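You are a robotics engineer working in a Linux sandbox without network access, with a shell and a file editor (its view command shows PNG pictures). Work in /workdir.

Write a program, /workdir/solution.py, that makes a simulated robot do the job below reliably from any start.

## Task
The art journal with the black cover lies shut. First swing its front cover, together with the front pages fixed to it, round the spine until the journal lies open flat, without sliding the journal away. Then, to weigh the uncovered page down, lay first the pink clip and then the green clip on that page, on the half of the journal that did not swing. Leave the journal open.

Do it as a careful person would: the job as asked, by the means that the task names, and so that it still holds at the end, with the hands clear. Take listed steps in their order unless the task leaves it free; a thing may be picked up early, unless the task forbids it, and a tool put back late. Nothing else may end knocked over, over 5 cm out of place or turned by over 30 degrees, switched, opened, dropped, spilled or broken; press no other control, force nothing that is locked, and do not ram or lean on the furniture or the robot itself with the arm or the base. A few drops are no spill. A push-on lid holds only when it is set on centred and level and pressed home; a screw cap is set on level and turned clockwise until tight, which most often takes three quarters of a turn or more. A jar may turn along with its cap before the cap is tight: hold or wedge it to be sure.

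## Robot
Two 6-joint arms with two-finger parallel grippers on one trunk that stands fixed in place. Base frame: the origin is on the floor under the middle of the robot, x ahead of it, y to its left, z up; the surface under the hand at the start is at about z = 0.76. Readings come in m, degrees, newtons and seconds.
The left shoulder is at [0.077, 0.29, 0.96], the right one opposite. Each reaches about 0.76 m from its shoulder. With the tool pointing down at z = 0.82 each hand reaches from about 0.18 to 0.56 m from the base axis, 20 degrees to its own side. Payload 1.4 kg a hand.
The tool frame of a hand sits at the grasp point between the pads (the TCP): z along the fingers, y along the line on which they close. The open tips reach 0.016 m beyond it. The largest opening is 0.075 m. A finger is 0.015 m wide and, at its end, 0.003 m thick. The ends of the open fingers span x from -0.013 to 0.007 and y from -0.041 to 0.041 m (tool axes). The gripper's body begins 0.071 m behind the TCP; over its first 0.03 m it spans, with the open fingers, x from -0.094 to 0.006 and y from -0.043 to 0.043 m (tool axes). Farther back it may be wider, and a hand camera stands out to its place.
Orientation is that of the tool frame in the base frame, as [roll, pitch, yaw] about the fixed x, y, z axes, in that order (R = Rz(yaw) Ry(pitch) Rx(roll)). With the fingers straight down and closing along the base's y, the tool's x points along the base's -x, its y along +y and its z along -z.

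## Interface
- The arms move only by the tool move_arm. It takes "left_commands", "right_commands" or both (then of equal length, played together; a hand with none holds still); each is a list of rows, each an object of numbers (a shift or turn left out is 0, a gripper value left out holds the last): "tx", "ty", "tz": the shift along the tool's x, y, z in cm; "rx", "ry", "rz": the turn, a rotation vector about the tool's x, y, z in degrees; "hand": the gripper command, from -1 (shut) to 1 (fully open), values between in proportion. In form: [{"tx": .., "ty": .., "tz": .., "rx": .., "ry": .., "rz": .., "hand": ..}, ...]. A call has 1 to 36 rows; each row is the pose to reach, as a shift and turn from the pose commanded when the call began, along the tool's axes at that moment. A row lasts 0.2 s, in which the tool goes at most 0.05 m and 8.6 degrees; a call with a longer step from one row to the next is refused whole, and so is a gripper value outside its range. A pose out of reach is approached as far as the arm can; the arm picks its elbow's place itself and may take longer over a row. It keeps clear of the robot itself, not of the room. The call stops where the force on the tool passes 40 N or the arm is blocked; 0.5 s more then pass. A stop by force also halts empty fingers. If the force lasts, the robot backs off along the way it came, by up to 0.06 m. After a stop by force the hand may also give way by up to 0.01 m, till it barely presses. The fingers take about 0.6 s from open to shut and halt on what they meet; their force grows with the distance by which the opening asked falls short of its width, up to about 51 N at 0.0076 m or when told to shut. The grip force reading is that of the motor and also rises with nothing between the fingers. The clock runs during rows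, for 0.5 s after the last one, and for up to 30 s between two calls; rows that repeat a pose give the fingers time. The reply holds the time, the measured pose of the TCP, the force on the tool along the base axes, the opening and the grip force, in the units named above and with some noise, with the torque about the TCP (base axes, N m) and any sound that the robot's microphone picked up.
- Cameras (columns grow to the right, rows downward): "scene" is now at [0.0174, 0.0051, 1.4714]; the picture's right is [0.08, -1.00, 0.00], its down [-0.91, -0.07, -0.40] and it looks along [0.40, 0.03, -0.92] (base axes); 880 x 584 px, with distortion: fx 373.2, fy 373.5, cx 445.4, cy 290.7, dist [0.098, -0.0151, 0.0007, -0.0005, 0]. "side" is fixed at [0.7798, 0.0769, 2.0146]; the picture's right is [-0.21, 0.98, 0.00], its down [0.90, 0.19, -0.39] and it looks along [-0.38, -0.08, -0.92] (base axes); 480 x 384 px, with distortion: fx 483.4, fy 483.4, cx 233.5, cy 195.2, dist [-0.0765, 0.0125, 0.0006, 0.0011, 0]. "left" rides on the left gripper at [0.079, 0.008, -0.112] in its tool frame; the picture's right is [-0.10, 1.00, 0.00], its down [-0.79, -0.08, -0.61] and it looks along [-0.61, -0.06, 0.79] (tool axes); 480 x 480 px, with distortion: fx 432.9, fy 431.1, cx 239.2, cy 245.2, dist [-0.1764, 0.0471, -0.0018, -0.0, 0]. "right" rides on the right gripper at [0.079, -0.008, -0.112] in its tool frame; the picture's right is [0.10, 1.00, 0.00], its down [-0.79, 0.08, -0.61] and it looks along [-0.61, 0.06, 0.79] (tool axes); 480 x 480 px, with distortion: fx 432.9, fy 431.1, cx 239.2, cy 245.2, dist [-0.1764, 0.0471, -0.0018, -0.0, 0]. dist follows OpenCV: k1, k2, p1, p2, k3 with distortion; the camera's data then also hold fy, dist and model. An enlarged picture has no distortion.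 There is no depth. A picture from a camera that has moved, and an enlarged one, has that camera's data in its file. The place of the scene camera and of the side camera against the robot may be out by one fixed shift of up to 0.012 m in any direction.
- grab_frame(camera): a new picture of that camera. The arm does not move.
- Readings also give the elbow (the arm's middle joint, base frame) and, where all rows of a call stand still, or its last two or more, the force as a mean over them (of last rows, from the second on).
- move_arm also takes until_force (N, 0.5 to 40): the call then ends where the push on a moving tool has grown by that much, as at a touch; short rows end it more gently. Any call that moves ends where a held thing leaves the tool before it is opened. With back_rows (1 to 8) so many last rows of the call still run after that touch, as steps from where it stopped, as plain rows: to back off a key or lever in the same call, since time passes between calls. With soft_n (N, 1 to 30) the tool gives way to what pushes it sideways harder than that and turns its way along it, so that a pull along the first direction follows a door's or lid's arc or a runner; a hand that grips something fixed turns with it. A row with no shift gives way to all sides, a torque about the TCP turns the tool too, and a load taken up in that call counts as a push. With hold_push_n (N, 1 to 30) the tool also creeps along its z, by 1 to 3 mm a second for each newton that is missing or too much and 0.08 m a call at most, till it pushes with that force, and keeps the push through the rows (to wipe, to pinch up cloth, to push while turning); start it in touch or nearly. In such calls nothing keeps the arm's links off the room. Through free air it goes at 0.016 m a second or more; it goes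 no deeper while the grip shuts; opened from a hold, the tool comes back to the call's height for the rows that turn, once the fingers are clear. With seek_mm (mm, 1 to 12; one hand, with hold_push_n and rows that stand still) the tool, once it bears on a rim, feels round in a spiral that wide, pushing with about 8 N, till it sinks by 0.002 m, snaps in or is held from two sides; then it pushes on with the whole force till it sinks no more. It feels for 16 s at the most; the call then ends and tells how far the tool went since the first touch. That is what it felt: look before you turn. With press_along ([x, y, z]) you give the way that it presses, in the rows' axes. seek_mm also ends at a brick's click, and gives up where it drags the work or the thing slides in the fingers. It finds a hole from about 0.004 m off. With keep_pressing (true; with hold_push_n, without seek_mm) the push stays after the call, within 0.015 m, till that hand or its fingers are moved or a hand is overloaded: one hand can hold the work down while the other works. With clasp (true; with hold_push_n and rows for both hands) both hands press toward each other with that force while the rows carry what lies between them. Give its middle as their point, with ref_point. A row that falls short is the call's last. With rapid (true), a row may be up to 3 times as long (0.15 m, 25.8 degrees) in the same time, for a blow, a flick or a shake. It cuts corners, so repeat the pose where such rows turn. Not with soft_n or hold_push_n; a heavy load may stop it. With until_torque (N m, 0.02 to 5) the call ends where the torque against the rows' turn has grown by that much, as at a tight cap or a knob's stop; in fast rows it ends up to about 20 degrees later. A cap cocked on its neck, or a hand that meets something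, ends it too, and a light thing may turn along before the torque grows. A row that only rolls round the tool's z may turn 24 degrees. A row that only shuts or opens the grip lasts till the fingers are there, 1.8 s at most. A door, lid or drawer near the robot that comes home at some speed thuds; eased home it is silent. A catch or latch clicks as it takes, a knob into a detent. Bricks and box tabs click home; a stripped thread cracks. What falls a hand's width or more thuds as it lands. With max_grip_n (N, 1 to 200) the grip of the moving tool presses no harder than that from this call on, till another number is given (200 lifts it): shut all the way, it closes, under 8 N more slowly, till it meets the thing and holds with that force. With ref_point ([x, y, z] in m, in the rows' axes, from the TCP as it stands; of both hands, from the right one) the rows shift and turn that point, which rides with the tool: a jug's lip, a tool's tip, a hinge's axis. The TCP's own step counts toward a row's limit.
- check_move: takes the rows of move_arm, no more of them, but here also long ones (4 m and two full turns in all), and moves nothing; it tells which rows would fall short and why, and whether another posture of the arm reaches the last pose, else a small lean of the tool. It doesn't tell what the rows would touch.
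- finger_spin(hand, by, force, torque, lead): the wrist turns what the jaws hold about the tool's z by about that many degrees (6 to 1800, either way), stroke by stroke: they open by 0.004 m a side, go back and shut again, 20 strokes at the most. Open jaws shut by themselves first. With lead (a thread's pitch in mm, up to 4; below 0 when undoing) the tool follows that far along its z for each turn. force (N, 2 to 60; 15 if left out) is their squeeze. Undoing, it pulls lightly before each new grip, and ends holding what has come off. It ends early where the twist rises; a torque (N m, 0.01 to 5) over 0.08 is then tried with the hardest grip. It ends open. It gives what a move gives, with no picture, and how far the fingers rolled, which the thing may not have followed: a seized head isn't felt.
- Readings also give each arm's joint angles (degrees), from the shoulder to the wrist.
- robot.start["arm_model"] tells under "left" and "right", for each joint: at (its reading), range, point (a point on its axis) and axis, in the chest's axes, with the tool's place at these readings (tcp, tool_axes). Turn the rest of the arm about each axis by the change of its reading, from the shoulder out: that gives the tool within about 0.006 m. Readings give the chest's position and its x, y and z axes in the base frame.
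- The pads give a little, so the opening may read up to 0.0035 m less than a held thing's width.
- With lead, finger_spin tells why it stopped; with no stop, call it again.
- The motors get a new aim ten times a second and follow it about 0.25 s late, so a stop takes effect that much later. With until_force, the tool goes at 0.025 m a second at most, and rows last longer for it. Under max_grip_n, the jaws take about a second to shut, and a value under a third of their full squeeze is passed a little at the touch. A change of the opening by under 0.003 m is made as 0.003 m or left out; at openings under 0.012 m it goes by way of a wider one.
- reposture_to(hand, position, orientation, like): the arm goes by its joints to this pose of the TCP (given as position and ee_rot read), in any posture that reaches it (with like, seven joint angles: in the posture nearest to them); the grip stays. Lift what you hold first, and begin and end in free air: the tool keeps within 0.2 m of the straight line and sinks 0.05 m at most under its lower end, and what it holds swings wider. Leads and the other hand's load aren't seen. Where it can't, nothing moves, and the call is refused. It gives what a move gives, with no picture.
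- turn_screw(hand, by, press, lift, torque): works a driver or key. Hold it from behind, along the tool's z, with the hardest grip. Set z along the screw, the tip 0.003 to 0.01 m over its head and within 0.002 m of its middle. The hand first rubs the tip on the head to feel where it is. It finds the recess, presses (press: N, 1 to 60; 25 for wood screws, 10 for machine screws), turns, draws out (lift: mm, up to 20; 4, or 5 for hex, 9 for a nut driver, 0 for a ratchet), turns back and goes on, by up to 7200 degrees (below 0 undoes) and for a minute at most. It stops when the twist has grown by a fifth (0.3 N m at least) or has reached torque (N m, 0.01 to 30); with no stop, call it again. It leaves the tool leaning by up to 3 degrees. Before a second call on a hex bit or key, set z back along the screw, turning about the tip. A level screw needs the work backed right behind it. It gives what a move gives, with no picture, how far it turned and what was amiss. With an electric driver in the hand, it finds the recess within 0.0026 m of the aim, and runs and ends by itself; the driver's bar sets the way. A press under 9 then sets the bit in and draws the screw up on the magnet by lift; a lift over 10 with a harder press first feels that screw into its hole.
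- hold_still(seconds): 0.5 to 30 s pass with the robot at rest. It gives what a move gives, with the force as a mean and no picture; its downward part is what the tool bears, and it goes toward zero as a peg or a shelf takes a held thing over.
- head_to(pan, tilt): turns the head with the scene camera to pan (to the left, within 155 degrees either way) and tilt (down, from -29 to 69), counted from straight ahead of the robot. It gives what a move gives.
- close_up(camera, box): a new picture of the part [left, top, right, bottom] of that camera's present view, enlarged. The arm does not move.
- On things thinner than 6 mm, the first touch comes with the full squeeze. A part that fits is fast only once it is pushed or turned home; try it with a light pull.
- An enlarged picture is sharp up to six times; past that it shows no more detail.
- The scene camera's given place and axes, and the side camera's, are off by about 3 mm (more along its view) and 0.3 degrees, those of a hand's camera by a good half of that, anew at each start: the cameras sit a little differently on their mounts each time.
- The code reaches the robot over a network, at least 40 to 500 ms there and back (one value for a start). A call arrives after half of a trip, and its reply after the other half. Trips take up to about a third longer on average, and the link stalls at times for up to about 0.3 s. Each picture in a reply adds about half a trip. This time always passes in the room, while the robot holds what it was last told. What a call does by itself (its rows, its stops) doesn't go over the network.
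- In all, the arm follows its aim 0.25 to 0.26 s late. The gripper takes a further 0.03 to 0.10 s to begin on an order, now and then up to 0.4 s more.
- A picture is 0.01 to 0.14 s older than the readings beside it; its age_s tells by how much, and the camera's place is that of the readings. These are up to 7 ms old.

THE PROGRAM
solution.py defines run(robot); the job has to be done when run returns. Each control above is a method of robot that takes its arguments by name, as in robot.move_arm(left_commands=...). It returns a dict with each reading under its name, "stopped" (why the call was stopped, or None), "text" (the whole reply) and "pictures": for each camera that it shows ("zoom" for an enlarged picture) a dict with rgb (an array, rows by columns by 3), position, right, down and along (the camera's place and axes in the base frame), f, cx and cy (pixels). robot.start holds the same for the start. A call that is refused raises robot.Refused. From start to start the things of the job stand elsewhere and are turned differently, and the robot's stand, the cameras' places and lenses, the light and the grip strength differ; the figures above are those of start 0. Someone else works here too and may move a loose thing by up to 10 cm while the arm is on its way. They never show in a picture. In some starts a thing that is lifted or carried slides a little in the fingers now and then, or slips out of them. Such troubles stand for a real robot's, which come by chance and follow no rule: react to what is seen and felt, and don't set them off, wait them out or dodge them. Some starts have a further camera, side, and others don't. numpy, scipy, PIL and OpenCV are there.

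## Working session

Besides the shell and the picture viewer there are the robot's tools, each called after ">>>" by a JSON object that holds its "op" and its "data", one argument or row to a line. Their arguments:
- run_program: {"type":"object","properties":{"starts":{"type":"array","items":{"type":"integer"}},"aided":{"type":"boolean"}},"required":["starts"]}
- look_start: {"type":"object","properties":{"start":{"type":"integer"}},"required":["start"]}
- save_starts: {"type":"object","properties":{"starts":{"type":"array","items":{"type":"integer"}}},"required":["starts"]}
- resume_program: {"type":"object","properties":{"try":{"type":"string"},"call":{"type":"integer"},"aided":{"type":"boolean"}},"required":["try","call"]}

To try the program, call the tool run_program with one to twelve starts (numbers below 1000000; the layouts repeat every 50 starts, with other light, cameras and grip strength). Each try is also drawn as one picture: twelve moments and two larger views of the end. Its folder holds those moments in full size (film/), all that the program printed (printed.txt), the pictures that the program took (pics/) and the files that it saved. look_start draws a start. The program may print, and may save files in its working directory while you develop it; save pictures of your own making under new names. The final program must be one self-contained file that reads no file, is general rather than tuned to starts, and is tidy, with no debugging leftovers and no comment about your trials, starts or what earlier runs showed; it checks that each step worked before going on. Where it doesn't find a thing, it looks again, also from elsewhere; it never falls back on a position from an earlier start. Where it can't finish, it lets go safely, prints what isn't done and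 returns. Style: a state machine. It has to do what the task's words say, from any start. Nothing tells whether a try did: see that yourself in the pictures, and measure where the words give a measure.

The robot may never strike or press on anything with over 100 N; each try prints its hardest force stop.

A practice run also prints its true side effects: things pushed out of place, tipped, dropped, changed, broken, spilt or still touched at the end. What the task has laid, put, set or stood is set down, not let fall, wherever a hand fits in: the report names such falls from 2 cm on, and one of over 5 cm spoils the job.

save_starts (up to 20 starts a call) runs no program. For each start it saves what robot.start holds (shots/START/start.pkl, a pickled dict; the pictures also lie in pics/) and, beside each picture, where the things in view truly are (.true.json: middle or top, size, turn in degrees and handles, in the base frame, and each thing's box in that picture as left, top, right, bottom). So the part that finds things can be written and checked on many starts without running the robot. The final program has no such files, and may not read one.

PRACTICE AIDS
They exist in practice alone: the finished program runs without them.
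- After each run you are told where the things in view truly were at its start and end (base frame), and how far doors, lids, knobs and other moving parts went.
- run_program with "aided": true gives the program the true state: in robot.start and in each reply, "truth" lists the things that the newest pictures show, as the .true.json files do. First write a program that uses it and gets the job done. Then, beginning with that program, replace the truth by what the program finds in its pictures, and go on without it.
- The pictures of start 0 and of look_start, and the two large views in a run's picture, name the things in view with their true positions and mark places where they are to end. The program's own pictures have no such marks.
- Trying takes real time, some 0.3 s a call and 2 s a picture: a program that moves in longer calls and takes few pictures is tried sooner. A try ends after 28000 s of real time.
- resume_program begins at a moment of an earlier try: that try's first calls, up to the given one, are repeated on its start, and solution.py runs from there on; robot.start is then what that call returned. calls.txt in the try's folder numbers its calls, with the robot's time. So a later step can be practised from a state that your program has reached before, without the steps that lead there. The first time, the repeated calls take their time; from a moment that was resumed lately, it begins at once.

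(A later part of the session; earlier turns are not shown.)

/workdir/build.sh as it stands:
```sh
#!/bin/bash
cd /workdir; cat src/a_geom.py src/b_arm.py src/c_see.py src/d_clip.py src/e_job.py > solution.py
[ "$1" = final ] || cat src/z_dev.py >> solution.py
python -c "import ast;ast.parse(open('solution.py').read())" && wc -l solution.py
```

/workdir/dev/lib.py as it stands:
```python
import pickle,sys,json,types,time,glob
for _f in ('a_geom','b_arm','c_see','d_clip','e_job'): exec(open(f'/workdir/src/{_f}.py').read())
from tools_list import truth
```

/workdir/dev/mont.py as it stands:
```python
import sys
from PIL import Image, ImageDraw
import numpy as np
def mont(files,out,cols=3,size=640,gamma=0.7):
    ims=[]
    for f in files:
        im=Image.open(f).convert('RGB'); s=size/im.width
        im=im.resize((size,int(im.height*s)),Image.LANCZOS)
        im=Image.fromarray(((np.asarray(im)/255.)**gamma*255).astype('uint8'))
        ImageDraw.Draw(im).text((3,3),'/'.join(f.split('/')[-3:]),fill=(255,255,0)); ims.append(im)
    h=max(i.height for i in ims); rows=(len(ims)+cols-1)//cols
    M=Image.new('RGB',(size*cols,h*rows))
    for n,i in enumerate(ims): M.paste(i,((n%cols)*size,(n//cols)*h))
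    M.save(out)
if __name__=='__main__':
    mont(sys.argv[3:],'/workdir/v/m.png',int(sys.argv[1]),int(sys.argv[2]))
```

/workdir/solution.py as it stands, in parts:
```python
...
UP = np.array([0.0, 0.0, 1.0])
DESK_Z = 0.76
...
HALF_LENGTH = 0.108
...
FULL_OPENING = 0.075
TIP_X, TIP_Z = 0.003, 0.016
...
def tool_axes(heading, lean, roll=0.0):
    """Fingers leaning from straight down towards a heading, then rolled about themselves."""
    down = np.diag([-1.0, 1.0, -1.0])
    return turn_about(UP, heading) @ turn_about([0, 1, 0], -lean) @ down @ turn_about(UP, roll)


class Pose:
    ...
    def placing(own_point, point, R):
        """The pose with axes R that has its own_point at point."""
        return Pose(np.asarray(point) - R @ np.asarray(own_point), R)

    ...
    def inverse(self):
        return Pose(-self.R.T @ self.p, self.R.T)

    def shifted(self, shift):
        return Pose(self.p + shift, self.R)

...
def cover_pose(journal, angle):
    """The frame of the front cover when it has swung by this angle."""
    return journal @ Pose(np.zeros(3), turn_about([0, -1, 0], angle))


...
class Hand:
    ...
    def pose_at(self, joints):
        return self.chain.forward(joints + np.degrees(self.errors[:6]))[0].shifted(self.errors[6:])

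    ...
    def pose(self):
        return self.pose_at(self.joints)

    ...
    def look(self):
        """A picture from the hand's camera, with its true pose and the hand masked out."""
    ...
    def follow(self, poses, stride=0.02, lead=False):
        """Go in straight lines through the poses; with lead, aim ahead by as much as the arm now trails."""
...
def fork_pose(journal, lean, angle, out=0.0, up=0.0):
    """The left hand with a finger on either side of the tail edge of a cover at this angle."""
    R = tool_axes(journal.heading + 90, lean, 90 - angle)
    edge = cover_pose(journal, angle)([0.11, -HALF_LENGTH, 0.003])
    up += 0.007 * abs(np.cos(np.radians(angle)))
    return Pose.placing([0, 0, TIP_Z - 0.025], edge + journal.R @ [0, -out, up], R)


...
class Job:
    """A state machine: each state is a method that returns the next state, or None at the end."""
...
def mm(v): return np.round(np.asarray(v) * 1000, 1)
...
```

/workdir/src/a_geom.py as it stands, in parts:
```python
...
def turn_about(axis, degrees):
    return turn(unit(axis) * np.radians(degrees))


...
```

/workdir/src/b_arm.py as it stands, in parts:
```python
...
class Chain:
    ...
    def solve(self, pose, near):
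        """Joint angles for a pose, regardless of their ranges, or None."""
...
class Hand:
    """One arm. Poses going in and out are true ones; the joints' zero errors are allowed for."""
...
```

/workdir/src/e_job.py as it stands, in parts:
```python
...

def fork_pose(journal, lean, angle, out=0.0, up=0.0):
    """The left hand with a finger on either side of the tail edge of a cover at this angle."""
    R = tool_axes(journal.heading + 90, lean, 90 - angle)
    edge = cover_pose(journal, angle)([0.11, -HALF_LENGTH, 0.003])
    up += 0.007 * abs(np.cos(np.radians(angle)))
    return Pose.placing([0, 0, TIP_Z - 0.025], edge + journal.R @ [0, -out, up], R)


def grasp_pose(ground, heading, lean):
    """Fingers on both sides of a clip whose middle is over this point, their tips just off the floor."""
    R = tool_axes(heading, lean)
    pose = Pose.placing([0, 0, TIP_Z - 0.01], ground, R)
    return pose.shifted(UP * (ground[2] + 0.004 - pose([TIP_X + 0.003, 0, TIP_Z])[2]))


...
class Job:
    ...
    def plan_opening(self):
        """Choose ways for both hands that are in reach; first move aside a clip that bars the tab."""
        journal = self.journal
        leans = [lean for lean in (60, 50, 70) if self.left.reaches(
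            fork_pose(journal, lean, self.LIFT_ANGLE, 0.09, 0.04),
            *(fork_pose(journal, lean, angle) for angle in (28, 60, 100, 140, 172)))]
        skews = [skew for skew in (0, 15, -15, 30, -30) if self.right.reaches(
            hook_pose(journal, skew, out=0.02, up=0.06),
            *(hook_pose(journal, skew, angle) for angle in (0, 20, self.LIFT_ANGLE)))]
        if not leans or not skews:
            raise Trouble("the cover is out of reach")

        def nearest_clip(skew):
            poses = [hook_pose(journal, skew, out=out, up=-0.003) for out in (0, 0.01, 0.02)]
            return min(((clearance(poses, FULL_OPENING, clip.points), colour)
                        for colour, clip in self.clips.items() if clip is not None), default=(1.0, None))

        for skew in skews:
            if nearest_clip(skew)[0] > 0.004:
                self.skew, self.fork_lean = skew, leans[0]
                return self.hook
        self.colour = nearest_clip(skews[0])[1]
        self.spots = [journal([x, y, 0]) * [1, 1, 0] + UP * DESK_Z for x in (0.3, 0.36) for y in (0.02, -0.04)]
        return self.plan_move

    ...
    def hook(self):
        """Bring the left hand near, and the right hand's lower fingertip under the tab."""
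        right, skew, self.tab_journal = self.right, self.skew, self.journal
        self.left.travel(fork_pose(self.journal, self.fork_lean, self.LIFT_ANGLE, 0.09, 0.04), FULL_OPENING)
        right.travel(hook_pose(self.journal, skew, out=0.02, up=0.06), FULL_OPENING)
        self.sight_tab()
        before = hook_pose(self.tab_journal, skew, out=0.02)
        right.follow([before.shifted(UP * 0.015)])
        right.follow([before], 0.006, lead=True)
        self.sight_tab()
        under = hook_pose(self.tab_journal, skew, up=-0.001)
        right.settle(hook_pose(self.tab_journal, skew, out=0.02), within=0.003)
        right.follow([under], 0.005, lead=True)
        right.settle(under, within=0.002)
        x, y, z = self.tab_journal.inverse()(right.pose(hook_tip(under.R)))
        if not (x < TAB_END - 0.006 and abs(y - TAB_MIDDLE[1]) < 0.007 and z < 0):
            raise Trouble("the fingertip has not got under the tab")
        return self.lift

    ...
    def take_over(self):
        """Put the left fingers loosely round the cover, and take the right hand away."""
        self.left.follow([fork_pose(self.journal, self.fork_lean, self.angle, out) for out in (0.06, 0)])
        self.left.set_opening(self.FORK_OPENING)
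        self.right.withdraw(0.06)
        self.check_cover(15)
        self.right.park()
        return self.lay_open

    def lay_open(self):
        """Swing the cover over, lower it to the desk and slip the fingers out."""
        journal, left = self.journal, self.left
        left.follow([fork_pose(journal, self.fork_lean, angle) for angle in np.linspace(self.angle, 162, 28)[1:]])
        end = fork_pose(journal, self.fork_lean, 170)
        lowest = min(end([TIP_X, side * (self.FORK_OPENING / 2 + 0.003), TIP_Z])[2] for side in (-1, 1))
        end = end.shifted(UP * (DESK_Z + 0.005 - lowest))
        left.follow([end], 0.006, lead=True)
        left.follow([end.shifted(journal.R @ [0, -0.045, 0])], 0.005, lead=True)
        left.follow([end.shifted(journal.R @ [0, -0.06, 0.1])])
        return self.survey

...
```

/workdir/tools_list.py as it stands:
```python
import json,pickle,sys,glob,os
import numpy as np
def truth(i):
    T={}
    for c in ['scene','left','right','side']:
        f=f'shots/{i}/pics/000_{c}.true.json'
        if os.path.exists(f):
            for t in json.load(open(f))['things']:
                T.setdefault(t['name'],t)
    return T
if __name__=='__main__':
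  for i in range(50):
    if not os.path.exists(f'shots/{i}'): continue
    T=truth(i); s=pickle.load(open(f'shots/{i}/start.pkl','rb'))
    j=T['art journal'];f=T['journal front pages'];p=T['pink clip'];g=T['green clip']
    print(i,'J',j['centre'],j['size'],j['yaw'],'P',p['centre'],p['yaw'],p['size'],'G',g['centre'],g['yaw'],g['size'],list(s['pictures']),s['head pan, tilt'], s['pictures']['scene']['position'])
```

View /workdir/runs/008_start1/film.png

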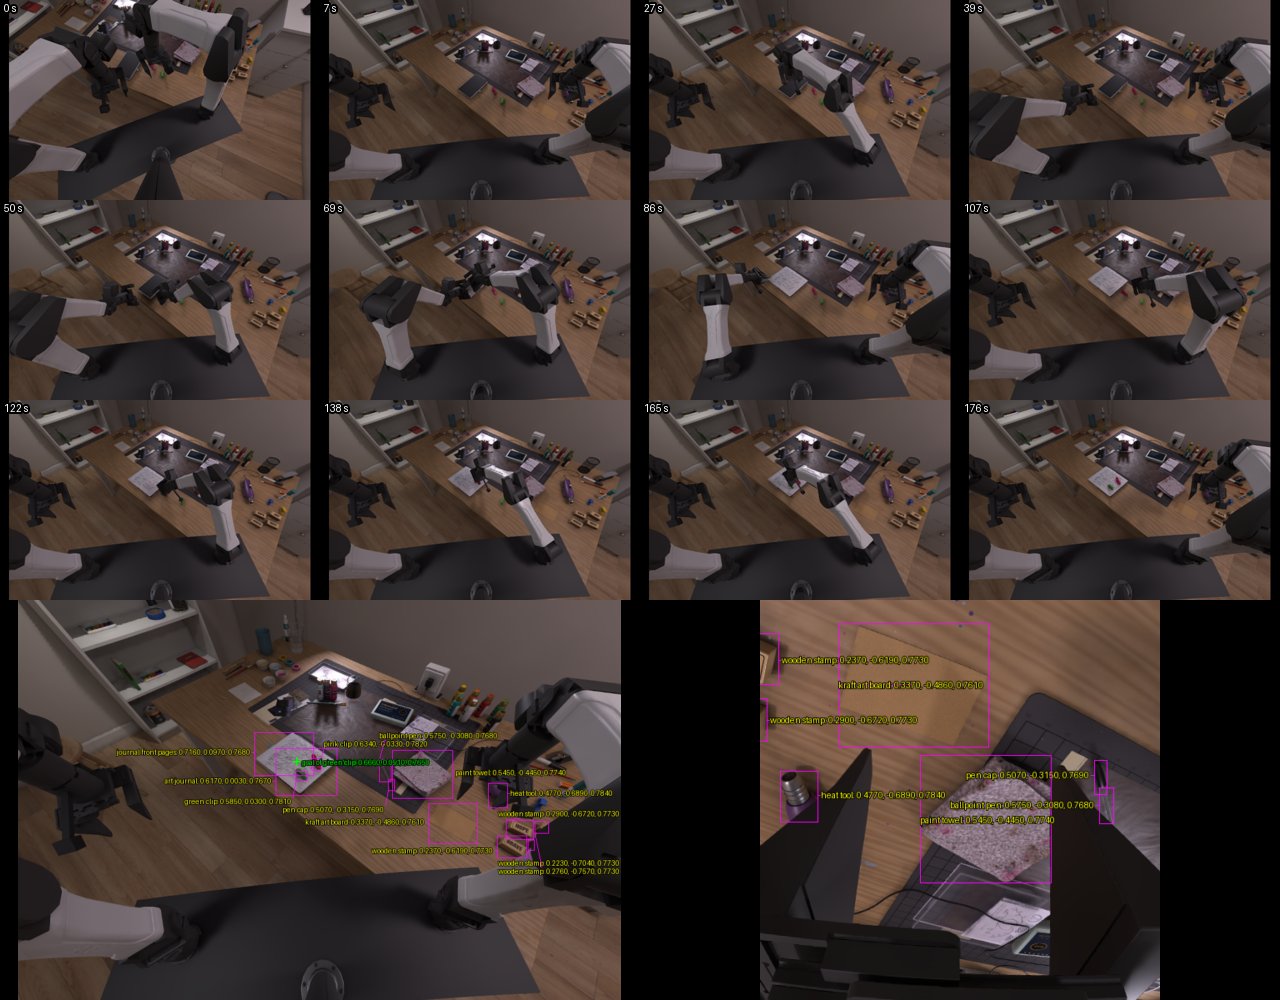

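```bash
cd /workdir && python - <<'EOF'
import pickle,numpy as np
for s in (0,1,9):
    L=pickle.load(open(f'runs/008_start{s}/log.pkl','rb'))
    print('start',s)
    a={0:38,1:41,9:55}[s]
    for n in range(a-3,a+7):
        name,kw,r=L[n]
        if name=='move_arm':
            k=list(kw)[0]; side=k.split('_')[0]
            print(n,side,len(kw[k]),r['time'],r['left_position'],r['left_ee_rot'],r['left_wrist_force'],r['left_width'], 'truth' in r and [ (t['now'],t['pivot']) for t in r['truth'] if 'front' in t['name']])
EOF
```

```text
start 0
35 left 7 51.0 [0.4188, 0.0852, 0.8589] [121.4, 33.1, 64.4] [-2.4, 2.4, 3.6] 0.0749 [(37.3, [0.557, 0.084, 0.774])]
36 left 3 52.4 [0.4187, 0.086, 0.8576] [121.6, 33.2, 64.6] [-2.1, 1.4, 1.1] 0.0343 [(37.3, [0.557, 0.084, 0.774])]
37 right 5 53.9 [0.4185, 0.0861, 0.8572] [121.7, 33.2, 64.7] [-2.0, 0.9, 0.9] 0.0343 [(32.9, [0.556, 0.084, 0.774])]
39 right 26 59.8 [0.4183, 0.086, 0.8571] [121.8, 33.2, 64.7] [-1.6, 1.3, 0.6] 0.0343 [(32.7, [0.557, 0.084, 0.774])]
40 left 27 65.8 [0.5552, 0.2255, 0.8128] [-120.1, 18.3, -142.6] [-5.5, -1.6, 1.1] 0.0343 [(164.5, [0.558, 0.084, 0.774])]
41 left 3 67.0 [0.5587, 0.2274, 0.7959] [-118.6, 10.6, -138.7] [-2.1, 0.2, 2.4] 0.0343 [(173.6, [0.558, 0.084, 0.774])]
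42 left 9 69.3 [0.5313, 0.2583, 0.7921] [-118.3, 10.8, -138.9] [3.0, -0.1, -3.3] 0.0343 [(182.1, [0.558, 0.084, 0.774])]
43 left 5 70.9 [0.5152, 0.2698, 0.891] [-119.0, 10.8, -138.6] [3.8, 0.9, -1.8] 0.0343 [(182.1, [0.558, 0.084, 0.774])]
44 left 12 73.9 [0.3021, 0.4191, 0.9943] [-179.9, 7.9, -154.5] [-0.7, -0.8, -2.7] 0.0749 [(182.1, [0.558, 0.084, 0.774])]
start 1
38 left 6 69.0 [0.521, 0.0753, 0.8415] [128.1, 36.0, 68.1] [-5.3, 2.0, 2.5] 0.0749 [(37.9, [0.652, 0.058, 0.774])]
39 left 3 71.0 [0.5213, 0.0749, 0.841] [128.3, 36.0, 68.2] [-2.6, 1.3, 1.7] 0.034 [(38.0, [0.652, 0.058, 0.774])]
40 right 5 72.8 [0.5214, 0.0749, 0.8407] [128.4, 36.0, 68.2] [-1.4, 1.7, 1.9] 0.034 [(34.7, [0.652, 0.058, 0.774])]
42 right 26 79.5 [0.5212, 0.0749, 0.8402] [128.5, 36.0, 68.3] [-2.1, 1.5, 0.9] 0.0343 [(34.4, [0.652, 0.058, 0.774])]
43 left 27 85.8 [0.6575, 0.2057, 0.8088] [-120.7, 12.0, -143.7] [-13.7, -1.9, 3.7] 0.034 [(182.1, [0.667, 0.052, 0.774])]
44 left 4 87.5 [0.6595, 0.2077, 0.7916] [-120.1, 4.9, -139.7] [-9.6, -1.0, 2.2] 0.034 [(182.1, [0.667, 0.052, 0.774])]
45 left 10 90.6 [0.6319, 0.2384, 0.7855] [-119.3, 4.2, -139.3] [-0.6, -2.0, 0.7] 0.034 [(182.1, [0.667, 0.052, 0.774])]
46 left 6 92.8 [0.6166, 0.2508, 0.8804] [-120.6, 3.6, -139.3] [7.5, 0.9, -3.9] 0.034 [(182.1, [0.667, 0.052, 0.774])]
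47 left 12 96.0 [0.3005, 0.4072, 1.0] [-178.1, 4.3, -151.9] [4.5, 1.5, 3.0] 0.0749 [(182.1, [0.667, 0.052, 0.774])]
start 9
52 left 6 80.3 [0.4471, 0.0704, 0.8515] [123.9, 32.7, 62.8] [-2.7, 3.1, 1.6] 0.075 [(36.5, [0.582, 0.059, 0.774])]
53 left 3 81.8 [0.4466, 0.0696, 0.8503] [124.0, 32.7, 62.7] [-1.0, 1.4, 0.8] 0.0342 [(36.6, [0.582, 0.059, 0.774])]
54 right 5 83.4 [0.4464, 0.0696, 0.85] [124.1, 32.7, 62.8] [-1.4, 2.4, 0.8] 0.0342 [(32.8, [0.582, 0.059, 0.774])]
56 right 26 89.5 [0.4461, 0.0693, 0.8493] [124.4, 32.7, 62.9] [-2.2, 2.0, 0.7] 0.0342 [(32.4, [0.582, 0.059, 0.774])]
57 left 27 95.6 [0.5848, 0.2005, 0.8169] [-120.0, 17.0, -146.4] [-7.6, -1.3, 3.0] 0.0342 [(182.1, [0.6, 0.05, 0.774])]
58 left 4 97.1 [0.5891, 0.2045, 0.7999] [-118.5, 9.7, -141.7] [-2.9, -0.8, 2.7] 0.0342 [(182.1, [0.6, 0.05, 0.774])]
59 left 9 99.5 [0.5597, 0.2374, 0.7895] [-119.0, 9.5, -141.8] [3.7, -0.5, -3.6] 0.0342 [(182.1, [0.6, 0.05, 0.774])]
60 left 6 101.4 [0.5448, 0.2459, 0.8891] [-119.1, 9.2, -141.8] [3.1, -0.5, -3.6] 0.0342 [(182.1, [0.6, 0.05, 0.774])]
61 left 12 104.4 [0.2904, 0.4123, 0.9968] [-178.3, 6.0, -156.7] [-2.0, -0.2, -3.6] 0.075 [(182.1, [0.6, 0.05, 0.774])]
```

```bash
cd /workdir && cat > src/x_sweep.py <<'EOF'

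def lay_open(self):
    journal, left = self.journal, self.left
    spy = left.robot
    A = np.linspace(self.angle, 162, 28)[1:]
    for k in range(0, 27, 3):
        left.follow([fork_pose(journal, self.fork_lean, a) for a in A[k:k + 3]])
        t = [t for t in spy.log[-1][2]['truth'] if 'front' in t['name']][0]
        print('  sweep', round(A[k + 2]), t['now'], t['pivot'], 'tcp', mm(cover_pose(journal, t['now']).inverse()(left.pose.p)), 'lag', mm(left.pose.p - left.pose_at(left.aim).p))
        left.look()
    return None
Job.lay_open = lay_open
EOF
./build.sh; cat src/x_sweep.py >> solution.py
```

```text
1121 solution.py
```

>>> {"op": "run_program", "data": {
  "starts": [9],
  "aided": true
}}

```text
start 9: the program ran to its end; ended at 117 s after 83 calls; force stops 0; side effects: none; picture: runs/009_start9/film.png
truly, at the start (base frame, m): journal front pages middle [0.532, 0.009, 0.777], turned to -0.0 degrees (shut 0.0, open 183.0); pink clip middle [0.334, -0.024, 0.768], turned 80.0 degrees; art journal middle [0.533, 0.006, 0.767], turned -135.0 degrees; green clip middle [0.484, -0.082, 0.768], turned -38.0 degrees; pink clip jaw middle [0.334, -0.021, 0.778], turned to -0.0 degrees (shut 0.0, open 34.0); green clip jaw middle [0.486, -0.084, 0.778], turned to -0.0 degrees (shut 0.0, open 34.0); written journal page middle [0.533, 0.01, 0.773], turned to -0.0 degrees (shut 0.0, open 181.0); blank journal page middle [0.533, 0.01, 0.773], turned to -0.0 degrees (shut 0.0, open 181.0); pen cap middle [0.436, -0.315, 0.769], turned -175.0 degrees; ballpoint pen middle [0.504, -0.308, 0.768], turned -175.0 degrees
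truly, at the end (base frame, m): journal front pages middle [0.65, 0.096, 0.768], turned to 182.1 degrees (shut 0.0, open 183.0); pink clip middle [0.334, -0.024, 0.768], turned 80.0 degrees; art journal middle [0.551, 0.002, 0.767], turned -138.0 degrees; green clip middle [0.384, -0.168, 0.768], turned 21.0 degrees; written journal page middle [0.551, 0.005, 0.773], turned to -0.0 degrees (shut 0.0, open 181.0); blank journal page middle [0.551, 0.005, 0.773], turned to -0.0 degrees (shut 0.0, open 181.0); kraft art board middle [0.267, -0.486, 0.761], turned -42.0 degrees; pebble picture offcut middle [0.859, 0.152, 0.764], its own corners [[0.855, 0.173, 0.764], [0.841, 0.164, 0.764], [0.864, 0.131, 0.763], [0.877, 0.14, 0.764]], 100% lying open; pen cap middle [0.436, -0.315, 0.769], turned -175.0 degrees; paint towel middle [0.474, -0.445, 0.774], its own corners [[0.505, -0.337, 0.766], [0.495, -0.339, 0.772], [0.484, -0.332, 0.776], [0.509, -0.342, 0.783]], 27% lying open; ballpoint pen middle [0.504, -0.308, 0.768], turned -175.0 degrees; pink clip jaw middle [0.334, -0.021, 0.778], turned to -0.0 degrees (shut 0.0, open 34.0); green clip jaw middle [0.387, -0.167, 0.778], turned to -0.0 degrees (shut 0.0, open 34.0); cream paper sheet middle [0.923, 0.156, 0.763], its own corners [[0.918, 0.252, 0.763], [0.828, 0.172, 0.763], [0.927, 0.06, 0.763], [1.017, 0.139, 0.763]], 100% lying open; night picture middle [0.929, 0.145, 0.764], its own corners [[0.94, 0.182, 0.764], [0.89, 0.148, 0.764], [0.919, 0.107, 0.764], [0.968, 0.141, 0.764]], 100% lying open; wooden stamp middle [0.219, -0.672, 0.773], turned -131.0 degrees
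truly, parts that move: journal front pages turns from 0 (shut) to 183 (open) degrees: -0 at the start, -0 to 182.1 on the way, 182.1 at the end; pink clip jaw turns from 0 (shut) to 34 (open) degrees: -0 at the start, -0 to -0 on the way, -0 at the end; green clip jaw turns from 0 (shut) to 34 (open) degrees: -0 at the start, -0 to -0 on the way, -0 at the end; written journal page turns from 0 (shut) to 181 (open) degrees: -0 at the start, -0 to -0 on the way, -0 at the end; blank journal page turns from 0 (shut) to 181 (open) degrees: -0 at the start, -0 to -0 on the way, -0 at the end; heat tool switch slides from 0 (shut) to 12 (open) mm: 0 at the start, 0 to 0 on the way, 0 at the end
[0 t0] survey
  # 4 journal (-0.0, [0.58, 0.057, 0.774])
  # 4 pink ([0.334, -0.024, 0.768], 80.0, 0)
  # 4 green ([0.484, -0.082, 0.768], -38.0, 0)
[6 t6] calibrate
  cal [-1.3  0.8 -0.3  1.1  1.5  0.4] [ 13.2 -11.9   1.2]
  cal [-0.7  0.4 -0.4  1.   0.4 -3.4] [16.1  4.6  1.5]
[18 t26] plan_opening
  skew None None
[18 t26] plan_move
  move green 15 [300.1  19.9 -10.8]
[18 t26] pick
  # 22 green ([0.422, -0.074, 0.768], -31.0, 0)
Trouble in pick: the green clip is not where it was
[22 t33] back_off
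[26 t41] survey
[28 t41] plan_opening
  skew None None
[28 t41] plan_move
  move green 15 [300.1  19.9 -10.8]
[28 t41] pick
  width 0.0174 tip in clip [-3.5  0.6  1.8] side False err [16.8 -1.3]
[36 t53] carry
  release: width 0.0174 tip z -11.8
  # 41 green ([0.384, -0.168, 0.768], 21.0, 1)
[43 t64] survey
  # 45 green ([0.384, -0.168, 0.768], 21.0, 0)
[46 t67] plan_opening
  skew 0 60
[46 t67] hook
  tip [146.8 -12.1  -5.8] tabshift [-1.1 -2.1  4.2] None
[53 t84] lift
  # 57 journal (18.6, [0.581, 0.058, 0.774])
  # 60 journal (37.3, [0.582, 0.058, 0.774])
  tip [110.6 -13.   90.8] tabshift [-1.1 -2.1  4.2] 38
[60 t92] take_over
  # 64 journal (34.7, [0.581, 0.058, 0.774])
[65 t103] lay_open
  sweep 50 35.9 [0.583, 0.058, 0.774] tcp [ 103.8 -106.9   15.7] lag [ -9.1   0.  -12.7]
  # 67 journal (35.9, [0.583, 0.058, 0.774])
  sweep 64 47.9 [0.59, 0.056, 0.774] tcp [  99.1 -105.8   19.5] lag [ -8.3  -0.7 -12.2]
  # 69 journal (47.9, [0.59, 0.056, 0.774])
  sweep 78 64.0 [0.595, 0.053, 0.774] tcp [ 100.6 -105.1   22.9] lag [-5.9  0.8 -4.7]
  # 71 journal (64.0, [0.595, 0.053, 0.774])
  sweep 92 78.6 [0.6, 0.05, 0.774] tcp [ 102.4 -102.    26.5] lag [-2.   0.4  0.1]
  # 73 journal (78.6, [0.6, 0.05, 0.774])
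  sweep 106 106.7 [0.6, 0.05, 0.774] tcp [ 109.8 -101.3    1.5] lag [-0.9  0.6  2.4]
  # 75 journal (106.9, [0.6, 0.05, 0.774])
  sweep 120 122.0 [0.6, 0.05, 0.774] tcp [111.2 -99.4  -0.2] lag [1.4 0.2 1.8]
  # 77 journal (122.0, [0.6, 0.05, 0.774])
  sweep 134 182.1 [0.6, 0.05, 0.774] tcp [ 73.9 -99.4 -83.2] lag [-0.6 -1.8  3.1]
  # 79 journal (182.1, [0.6, 0.05, 0.774])
  sweep 148 182.1 [0.6, 0.05, 0.774] tcp [ 91.3 -99.4 -63.2] lag [-0.3 -1.5  2.7]
  sweep 162 182.1 [0.6, 0.05, 0.774] tcp [101.3 -99.4 -39. ] lag [-1.4 -2.6  2. ]
Not done: the journal is not open; the pink clip is not laid; the green clip is not laid.
```

```bash
cd /workdir && python dev/mont.py 4 440 $(ls runs/009_start9/pics/*left.png | tail -9 | head -8)
```

```text
(no output)
```

View /workdir/v/m.png

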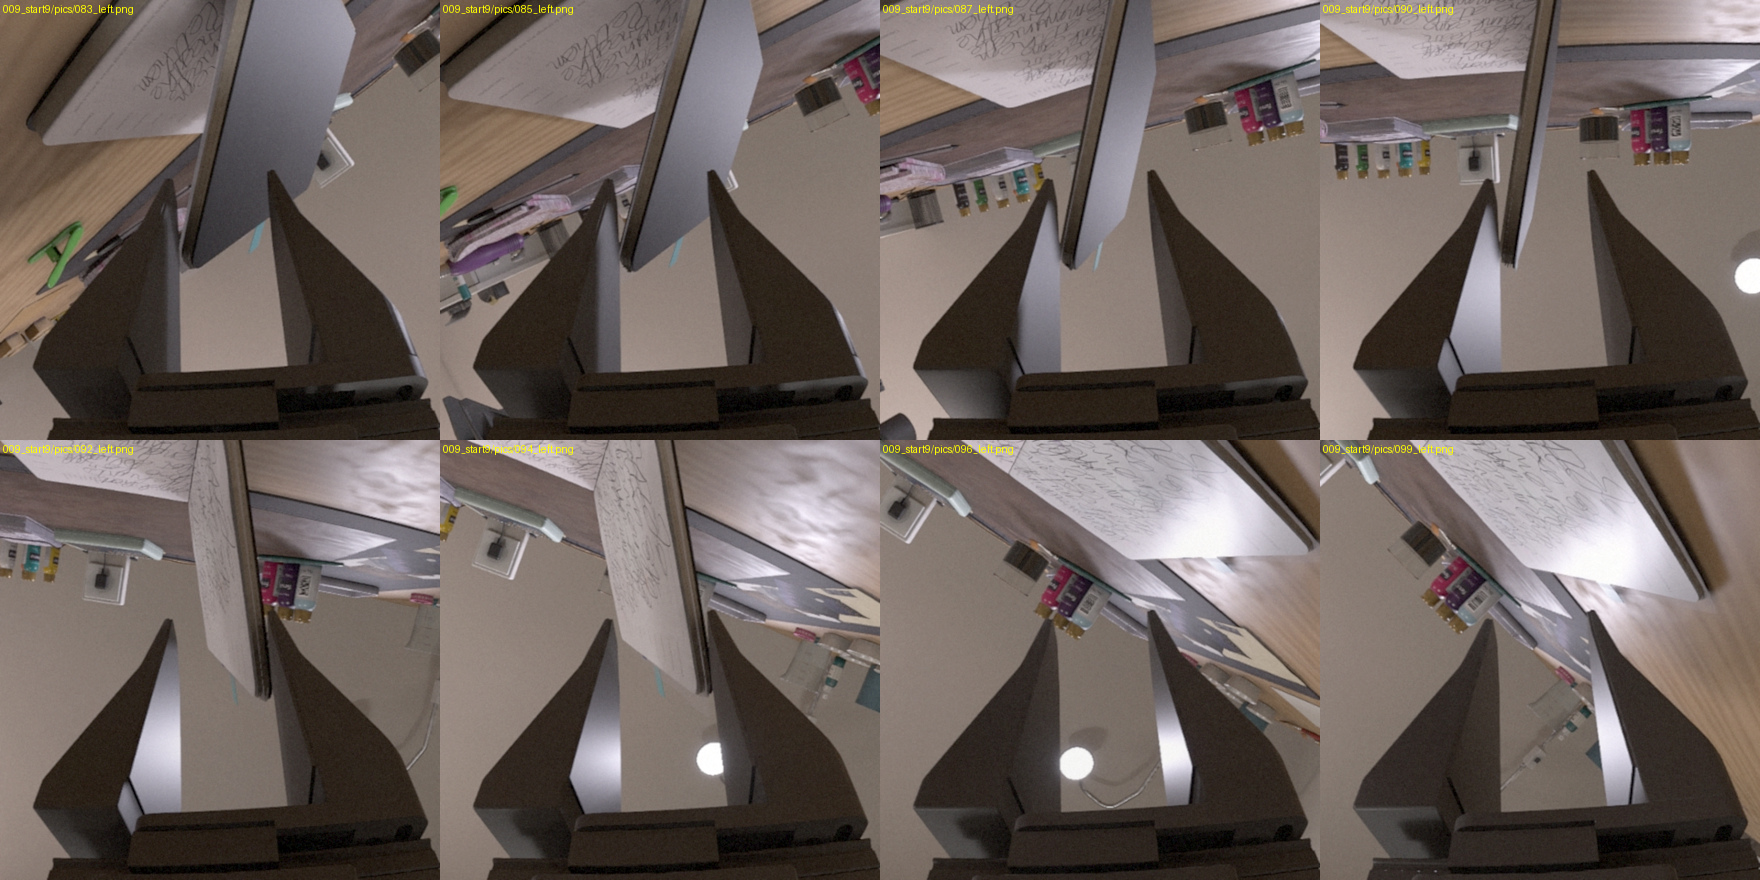

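```bash
cd /workdir && python - <<'EOF'
e=open('src/e_job.py').read()
old=e[e.index('def fork_pose'):e.index('def grasp_pose')]
new='''def fork_pose(journal, lean, angle, out=0.0, up=0.0):
    """The left hand with a finger on either side of the tail edge of a cover at this angle.

    The fingers lie nearly along the hinge, so as not to wedge the journal away,
    and slope more only towards the end, where the hand has to stay off the desk.
    """
    lean, depth = np.interp(angle, (110, 170), (lean, 62)), 0.032
    R = tool_axes(journal.heading + 90, lean, 90 - angle)
    edge = cover_pose(journal, angle)([0.108, -HALF_LENGTH, 0.003])
    up += depth / 2 * abs(R[2, 2] * np.cos(np.radians(angle)))
    return Pose.placing([0, 0, TIP_Z - depth], edge + journal.R @ [0, -out, up], R)


'''
e=e.replace(old,new)
e=e.replace("for lean in (60, 50, 70) if","for lean in (85, 75, 65) if")
e=e.replace("self.LIFT_ANGLE, 0.09, 0.04), FULL_OPENING)","self.LIFT_ANGLE, 0.09, 0.04), 0.058)")
e=e.replace("journal.R @ [0, -0.045, 0]","journal.R @ [0, -0.05, 0]").replace("journal.R @ [0, -0.06, 0.1]","journal.R @ [0, -0.065, 0.1]")
e=e.replace('''        self.left.follow([fork_pose(self.journal, self.fork_lean, self.angle, out) for out in (0.06, 0)])
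''','''        self.left.follow([fork_pose(self.journal, self.fork_lean, self.angle, out) for out in (0.09, 0.05)])
        self.left.follow([fork_pose(self.journal, self.fork_lean, self.angle)], 0.012, lead=True)
''')
open('src/e_job.py','w').write(e)
x=open('src/x_sweep.py').read().replace("A[k:k + 3]])","A[k:k + 3]], lead=True)").replace("        left.look()\n","        if k in (0, 12, 24): left.look()\n").replace("    return None","""    end = fork_pose(journal, self.fork_lean, 170)
    lowest = min(end([TIP_X, side * (self.FORK_OPENING / 2 + 0.003), TIP_Z])[2] for side in (-1, 1))
    end = end.shifted(UP * (DESK_Z + 0.005 - lowest))
    for p, s, l in ((end, 0.006, True), (end.shifted(journal.R @ [0, -0.05, 0]), 0.005, True), (end.shifted(journal.R @ [0, -0.065, 0.1]), 0.02, False)):
        left.follow([p], s, lead=l); t = [t for t in spy.log[-1][2]['truth'] if 'front' in t['name']][0]; print('  end', lowest, t['now'], t['pivot'], mm(left.pose.p - p.p))
    return None""")
open('src/x_sweep.py','w').write(x)
EOF
python dev/t2.py | cut -c1-32 | tr '\n' ';'; ./build.sh; cat src/x_sweep.py >> solution.py
```

```text
0 hook 0 65 None views 4 4 | pin;1 hook 0 75 None views 4 4 | pin;2 plan_move None None green view;3 hook 0 75 None views 3 4 | pin;4 hook 0 75 None views 4 4 | pin;5 hook 0 65 None views 4 4 | pin;6 hook 0 75 None views 4 4 | pin;7 hook 0 75 None views 4 3 | pin;8 hook 0 75 None views 4 4 | pin;9 plan_move None None green view;10 hook 0 75 None views 4 4 | pi;11 hook 0 75 None views 4 4 | pi;12 hook 0 65 None views 4 4 | pi;13 hook -15 75 None views 4 4 | ;14 hook 0 75 None views 4 4 | pi;15 hook 0 75 None views 3 4 | pi;16 plan_move None None green vie;17 hook 0 75 None views 3 4 | pi;18 hook 0 75 None views 4 4 | pi;19 hook -15 75 None views 3 4 | ;20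 hook 0 75 None views 3 4 | pi;21 the cover is out of reach vie;22 plan_move None None pink view;23 hook 0 75 None views 4 3 | pi;24 hook 15 75 None views 4 4 | p;25 hook 0 75 None views 4 4 | pi;26 hook 0 75 None views 4 3 | pi;27 plan_move None None pink view;28 hook 0 75 None views 3 4 | pi;29 plan_move None None green vie;1127 solution.py
```

>>> {"op": "run_program", "data": {
  "starts": [1,9],
  "aided": true
}}

```text
start 1: the program ran to its end; ended at 99 s after 55 calls; force stops 0; side effects: none; picture: runs/010_start1/film.png
truly, at the start (base frame, m): journal front pages middle [0.602, 0.009, 0.777], turned to -0.0 degrees (shut 0.0, open 183.0); pink clip middle [0.532, -0.152, 0.768], turned -160.0 degrees; art journal middle [0.604, 0.006, 0.767], turned -135.0 degrees; green clip middle [0.438, -0.199, 0.768], turned -26.0 degrees; green clip jaw middle [0.441, -0.201, 0.778], turned to -0.0 degrees (shut 0.0, open 34.0); pink clip jaw middle [0.53, -0.153, 0.778], turned to -0.0 degrees (shut 0.0, open 34.0); pen cap middle [0.507, -0.315, 0.769], turned -175.0 degrees; written journal page middle [0.603, 0.01, 0.773], turned to -0.0 degrees (shut 0.0, open 181.0); ballpoint pen middle [0.575, -0.308, 0.768], turned -175.0 degrees; blank journal page middle [0.603, 0.01, 0.773], turned to -0.0 degrees (shut 0.0, open 181.0); kraft art board middle [0.337, -0.486, 0.761], turned -42.0 degrees
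truly, at the end (base frame, m): journal front pages middle [0.7, 0.106, 0.767], turned to 182.1 degrees (shut 0.0, open 183.0); pink clip middle [0.532, -0.152, 0.768], turned -160.0 degrees; art journal middle [0.605, 0.008, 0.767], turned -135.0 degrees; green clip middle [0.438, -0.199, 0.768], turned -26.0 degrees; kraft art board middle [0.337, -0.486, 0.761], turned -42.0 degrees; written journal page middle [0.605, 0.011, 0.773], turned to -0.0 degrees (shut 0.0, open 181.0); blank journal page middle [0.605, 0.011, 0.773], turned to -0.0 degrees (shut 0.0, open 181.0); wooden stamp middle [0.237, -0.619, 0.773], turned -138.0 degrees; pen cap middle [0.507, -0.315, 0.769], turned -175.0 degrees; green clip jaw middle [0.441, -0.201, 0.778], turned to -0.0 degrees (shut 0.0, open 34.0); paint towel middle [0.545, -0.445, 0.774], its own corners [[0.576, -0.337, 0.766], [0.565, -0.339, 0.772], [0.555, -0.332, 0.776], [0.58, -0.342, 0.783]], 27% lying open; wooden stamp middle [0.29, -0.672, 0.773], turned -131.0 degrees; pebble picture offcut middle [0.93, 0.152, 0.764], its own corners [[0.925, 0.173, 0.764], [0.912, 0.164, 0.764], [0.935, 0.131, 0.763], [0.948, 0.14, 0.764]], 100% lying open; wooden stamp middle [0.223, -0.704, 0.773], turned -129.0 degrees; ballpoint pen middle [0.575, -0.308, 0.768], turned -175.0 degrees; heat tool middle [0.477, -0.689, 0.784], turned 163.0 degrees
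truly, parts that move: journal front pages turns from 0 (shut) to 183 (open) degrees: -0 at the start, -0 to 182.1 on the way, 182.1 at the end; green clip jaw turns from 0 (shut) to 34 (open) degrees: -0 at the start, -0 to -0 on the way, -0 at the end; pink clip jaw turns from 0 (shut) to 34 (open) degrees: -0 at the start, -0 to -0 on the way, -0 at the end; written journal page turns from 0 (shut) to 181 (open) degrees: -0 at the start, -0 to -0 on the way, -0 at the end; blank journal page turns from 0 (shut) to 181 (open) degrees: -0 at the start, -0 to -0 on the way, -0 at the end
[0 t0] survey
  # 4 journal (-0.0, [0.65, 0.057, 0.774])
  # 4 pink ([0.532, -0.152, 0.768], -160.0, 0)
  # 4 green ([0.438, -0.199, 0.768], -26.0, 0)
[6 t7] calibrate
  cal [-0.4 -0.1 -0.4 -0.4  1.3 -3.2] [-0.7 -6.   0.1]
  cal [ 0.4  0.3 -0.1 -0.2  0.4 -4.8] [ 9.6  1.  -0. ]
[18 t32] plan_opening
  skew 0 75
[18 t32] hook
  tip [146.8 -11.1  -7.6] tabshift [5.  5.1 1.2] None
[27 t53] lift
  # 31 journal (17.9, [0.652, 0.058, 0.774])
  # 34 journal (38.1, [0.652, 0.058, 0.774])
  tip [110.8 -10.8  94.4] tabshift [5.  5.1 1.2] 39
[34 t62] take_over
  # 39 journal (33.0, [0.652, 0.058, 0.774])
[40 t77] lay_open
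  sweep 48 34.5 [0.652, 0.058, 0.774] tcp [100.2 -94.6   9.8] lag [ -5.8  -2.8 -11.8]
  # 42 journal (34.6, [0.652, 0.058, 0.774])
  sweep 62 56.1 [0.652, 0.058, 0.774] tcp [104.1 -94.3  15.8] lag [ -4.8  -0.4 -12.8]
  sweep 77 70.2 [0.652, 0.058, 0.774] tcp [109.1 -91.7  17.2] lag [-3.2 -0.5 -6.9]
  sweep 91 83.8 [0.652, 0.058, 0.774] tcp [114.  -90.8  17.4] lag [-1.7 -1.8  4.5]
  sweep 105 111.6 [0.652, 0.058, 0.774] tcp [105.3 -93.2  -4.6] lag [0.6 0.9 3.9]
  # 47 journal (111.6, [0.652, 0.058, 0.774])
  sweep 119 124.5 [0.652, 0.058, 0.774] tcp [105.5 -91.7  -4.8] lag [1.6 0.4 2.4]
  sweep 134 138.0 [0.652, 0.058, 0.774] tcp [106.4 -94.7  -4.7] lag [0.1 1.1 2.6]
  sweep 148 151.9 [0.652, 0.058, 0.774] tcp [106.7 -93.1  -3.7] lag [0.1 0.4 2.2]
  sweep 162 165.9 [0.652, 0.058, 0.774] tcp [107.8 -93.4  -2.9] lag [0.7 0.3 1.3]
  # 52 journal (165.9, [0.652, 0.058, 0.774])
  end 0.7631560317812418 172.9 [0.652, 0.058, 0.774] [-1.  -0.8  0.1]
  end 0.7631560317812418 182.1 [0.652, 0.058, 0.774] [ 3.5 -2.7 -3.9]
  end 0.7631560317812418 182.1 [0.652, 0.058, 0.774] [ 1.1 -1.6 -8.7]
Not done: the journal is not open; the pink clip is not laid; the green clip is not laid.

start 9: the program ran to its end; ended at 453 s after 257 calls; force stops 0; side effects: none; picture: runs/010_start9/film.png
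truly, at the start (base frame, m): journal front pages middle [0.532, 0.009, 0.777], turned to -0.0 degrees (shut 0.0, open 183.0); pink clip middle [0.334, -0.024, 0.768], turned 80.0 degrees; art journal middle [0.533, 0.006, 0.767], turned -135.0 degrees; green clip middle [0.484, -0.082, 0.768], turned -38.0 degrees; pink clip jaw middle [0.334, -0.021, 0.778], turned to -0.0 degrees (shut 0.0, open 34.0); green clip jaw middle [0.486, -0.084, 0.778], turned to -0.0 degrees (shut 0.0, open 34.0); written journal page middle [0.533, 0.01, 0.773], turned to -0.0 degrees (shut 0.0, open 181.0); blank journal page middle [0.533, 0.01, 0.773], turned to -0.0 degrees (shut 0.0, open 181.0); pen cap middle [0.436, -0.315, 0.769], turned -175.0 degrees; ballpoint pen middle [0.504, -0.308, 0.768], turned -175.0 degrees
truly, at the end (base frame, m): journal front pages middle [0.654, 0.127, 0.768], turned to 182.1 degrees (shut 0.0, open 183.0); pink clip middle [0.334, -0.024, 0.768], turned 80.0 degrees; art journal middle [0.562, 0.027, 0.767], turned -134.0 degrees; green clip middle [0.385, -0.169, 0.768], turned 21.0 degrees; kraft art board middle [0.267, -0.486, 0.761], turned -42.0 degrees; written journal page middle [0.561, 0.03, 0.773], turned to -0.0 degrees (shut 0.0, open 181.0); blank journal page middle [0.561, 0.03, 0.773], turned to -0.0 degrees (shut 0.0, open 181.0); pen cap middle [0.436, -0.315, 0.769], turned -175.0 degrees; paint towel middle [0.474, -0.445, 0.774], its own corners [[0.505, -0.337, 0.766], [0.495, -0.339, 0.772], [0.484, -0.332, 0.776], [0.509, -0.342, 0.783]], 27% lying open; ballpoint pen middle [0.504, -0.308, 0.768], turned -175.0 degrees; pebble picture offcut middle [0.859, 0.152, 0.764], its own corners [[0.855, 0.173, 0.764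], [0.841, 0.164, 0.764], [0.864, 0.131, 0.763], [0.877, 0.14, 0.764]], 100% lying open; green clip jaw middle [0.388, -0.168, 0.778], turned to -0.0 degrees (shut 0.0, open 34.0); wooden stamp middle [0.219, -0.672, 0.773], turned -131.0 degrees; heat tool middle [0.406, -0.689, 0.784], turned 163.0 degrees; pink clip jaw middle [0.334, -0.021, 0.778], turned to -0.0 degrees (shut 0.0, open 34.0); cream paper sheet middle [0.923, 0.156, 0.763], its own corners [[0.918, 0.252, 0.763], [0.828, 0.172, 0.763], [0.927, 0.06, 0.763], [1.017, 0.139, 0.763]], 100% lying open
truly, parts that move: journal front pages turns from 0 (shut) to 183 (open) degrees: -0 at the start, -0 to 182.1 on the way, 182.1 at the end; pink clip jaw turns from 0 (shut) to 34 (open) degrees: -0 at the start, -0 to -0 on the way, -0 at the end; green clip jaw turns from 0 (shut) to 34 (open) degrees: -0 at the start, -0 to -0 on the way, -0 at the end; written journal page turns from 0 (shut) to 181 (open) degrees: -0 at the start, -0 to -0 on the way, -0 at the end; blank journal page turns from 0 (shut) to 181 (open) degrees: -0 at the start, -0 to -0 on the way, -0 at the end; heat tool switch slides from 0 (shut) to 12 (open) mm: 0 at the start, 0 to 0 on the way, 0 at the end
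9
[182 t322] take_over
Trouble in take_over: the left arm cannot reach [0.425 0.138 0.84 ]
[182 t322] lower_cover
  # 185 journal (36.7, [0.601, 0.073, 0.774])
  # 186 TEXT heard: thud
[186 t329] back_off
Trouble in backing off: the left arm cannot reach [0.354 0.205 0.887]
[192 t346] survey
  # 193 journal (-0.0, [0.601, 0.073, 0.774])
[194 t346] plan_opening
  skew 0 75
[194 t346] hook
  tip [145.1 -11.4  -5.3] tabshift [-0.8 -1.1  4.4] 39
[203 t364] lift
  # 207 journal (17.6, [0.603, 0.075, 0.774])
  # 210 journal (36.8, [0.603, 0.075, 0.774])
  tip [111.9 -12.5  90.3] tabshift [-0.8 -1.1  4.4] 38
[210 t372] take_over
Trouble in take_over: the left arm cannot reach [0.429 0.141 0.839]
[210 t372] lower_cover
  # 213 journal (37.0, [0.603, 0.075, 0.774])
  # 214 TEXT heard: thud
[214 t380] back_off
Trouble in backing off: the left arm cannot reach [0.357 0.21  0.889]
[220 t396] survey
  # 221 journal (-0.0, [0.603, 0.075, 0.774])
[222 t396] plan_opening
  skew 0 75
[222 t396] hook
  tip [146.6 -10.7  -6.4] tabshift [-0.9 -1.5  3.9] 38
[229 t414] lift
  # 233 journal (16.8, [0.607, 0.078, 0.774])
  # 236 journal (36.6, [0.608, 0.078, 0.774])
  tip [110.4 -13.1  90.9] tabshift [-0.9 -1.5  3.9] 39
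[236 t422] take_over
  # 241 journal (33.3, [0.607, 0.078, 0.774])
[242 t434] lay_open
  sweep 49 35.5 [0.608, 0.078, 0.774] tcp [100.9 -95.4  10.6] lag [-6.  -2.1 -9.6]
  # 244 journal (35.5, [0.608, 0.078, 0.774])
  sweep 63 56.3 [0.608, 0.078, 0.774] tcp [104.7 -91.7  16.9] lag [-3.8 -1.5 -9.2]
  sweep 77 69.3 [0.608, 0.078, 0.774] tcp [105.3 -93.4  18.1] lag [-3.9 -1.  -7.2]
  sweep 91 83.9 [0.608, 0.078, 0.774] tcp [113.7 -89.7  20. ] lag [-0.4 -1.7  4.3]
  sweep 106 109.6 [0.608, 0.078, 0.774] tcp [105.3 -93.2  -3.1] lag [-0.1 -1.1  4.4]
  # 249 journal (109.6, [0.608, 0.078, 0.774])
  sweep 120 123.5 [0.608, 0.078, 0.774] tcp [105.8 -92.9  -1.4] lag [ 0.8 -0.   2.9]
  sweep 134 135.8 [0.608, 0.078, 0.774] tcp [106.8 -93.6   0.2] lag [0.5 0.2 3. ]
  sweep 148 149.6 [0.608, 0.078, 0.774] tcp [106.9 -92.5   1.1] lag [ 1.1 -0.6  2.4]
  sweep 162 163.1 [0.608, 0.078, 0.774] tcp [106.5 -93.9   2. ] lag [ 0.3 -1.3  1.4]
  # 254 journal (163.1, [0.608, 0.078, 0.774])
  end 0.7635096494370421 168.9 [0.608, 0.078, 0.774] [-0.4 -1.7  1.1]
  end 0.7635096494370421 182.1 [0.607, 0.078, 0.774] [ 1.8 -0.3 -8. ]
  end 0.7635096494370421 182.1 [0.607, 0.078, 0.774] [ -0.4  -2.  -10. ]
Not done: the journal is not open; the pink clip is not laid; the green clip is not laid.
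```

```bash
cd /workdir && cat > dev/t3.py <<'EOF'
exec(open('dev/lib.py').read())
def fork2(journal, slant, angle, out=0.0, up=0.0, off=0, rad=0.105):
    depth=0.032
    sl=np.interp(angle,(60,170),(slant,28))
    R = turn_about(journal.R[:,1], max(90-angle,0)*(1-off)) @ tool_axes(journal.heading + 90, 90-sl, 90 - max(angle,90)+off*max(90-angle,0))
    edge = cover_pose(journal, angle)([rad, -HALF_LENGTH, 0.003])
    return Pose.placing([0, 0, TIP_Z - depth+out], edge + journal.R @ [0, 0, up], R)
def J_(i):
    T=truth(i); return Pose(T['journal front pages']['pivot'],turn_about(UP,T['art journal']['yaw']))
s=pickle.load(open(f'shots/21/start.pkl','rb')); h=Hand(types.SimpleNamespace(start=s),'left')
print(h.chain.low,h.chain.high)
J=J_(21); print(J.p)
for lean in (60,75,85):
    for a,o,u in ((38,.09,.04),(30,.09,0),(30,0,0),(60,0,0),(100,0,0),(170,0,0)):
        p=fork_pose(J,lean,a,o,u); q=h.chain.solve(p,h.chain.home); print(lean,a,o,None if q is None else q.round())
for sl in (15,20,30):
    for a,o,u in ((38,.07,.03),(30,.07,0),(30,0,0),(60,0,0),(100,0,0),(170,0,0)):
        p=fork2(J,sl,a,o,u); q=h.chain.solve(p,h.chain.home); print('inplane',sl,a,o,None if q is None else q.round())
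EOF
python dev/t3.py
```

```text
[-148.  -88.   22.  -88.    2. -118.] [173. 118. 175.  88. 178. 118.]
[0.509 0.057 0.774]
60 38 0.09 [ 36. -17. 168. -32.  82. -57.]
60 30 0.09 [ 40.  12. 174. -66.  86. -63.]
60 30 0 [ 42.  21. 153. -54.  87. -62.]
60 60 0 [ 30.  10. 147. -36.  77. -38.]
60 100 0 [ 12.  15. 135. -25.  62.  -8.]
60 170 0 [ -5.  46. 119. -36.  48.  51.]
75 38 0.09 [ 35.   8. 179. -82.  80. -55.]
75 30 0.09 None
75 30 0 [ 41.  39. 158. -92.  86. -61.]
75 60 0 [ 29.  20. 156. -71.  74. -34.]
75 100 0 [ 10.  21. 145. -57.  56.  -0.]
75 170 0 [ -5.  46. 119. -36.  48.  51.]
85 38 0.09 None
85 30 0.09 None
85 30 0 None
85 60 0 [ 28.  34. 159. -97.  73. -32.]
85 100 0 [  8.  30. 148. -82.  54.   6.]
85 170 0 [ -5.  46. 119. -36.  48.  51.]
inplane 15 38 0.07 None
inplane 15 30 0.07 None
inplane 15 30 0 None
inplane 15 60 0 [ 32.  24. 157. -79.  85. -32.]
inplane 15 100 0 [ 11.  19. 142. -48.  58.  -3.]
inplane 15 170 0 [ -4.  48. 119. -38.  48.  51.]
inplane 20 38 0.07 [ 53.  18. 172. -86. 114. -48.]
inplane 20 30 0.07 None
inplane 20 30 0 None
inplane 20 60 0 [ 34.  20. 156. -68.  89. -32.]
inplane 20 100 0 [ 11.  17. 140. -41.  59.  -5.]
inplane 20 170 0 [ -4.  48. 119. -38.  48.  51.]
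inplane 30 38 0.07 [ 59.   7. 164. -58. 126. -42.]
inplane 30 30 0.07 [ 64.  33. 163. -86. 133. -49.]
inplane 30 30 0 [ 54.  41. 150. -83. 124. -53.]
inplane 30 60 0 [ 37.  14. 150. -48.  97. -30.]
inplane 30 100 0 [ 12.  15. 136. -27.  62.  -7.]
inplane 30 170 0 [ -4.  48. 119. -38.  48.  51.]
```

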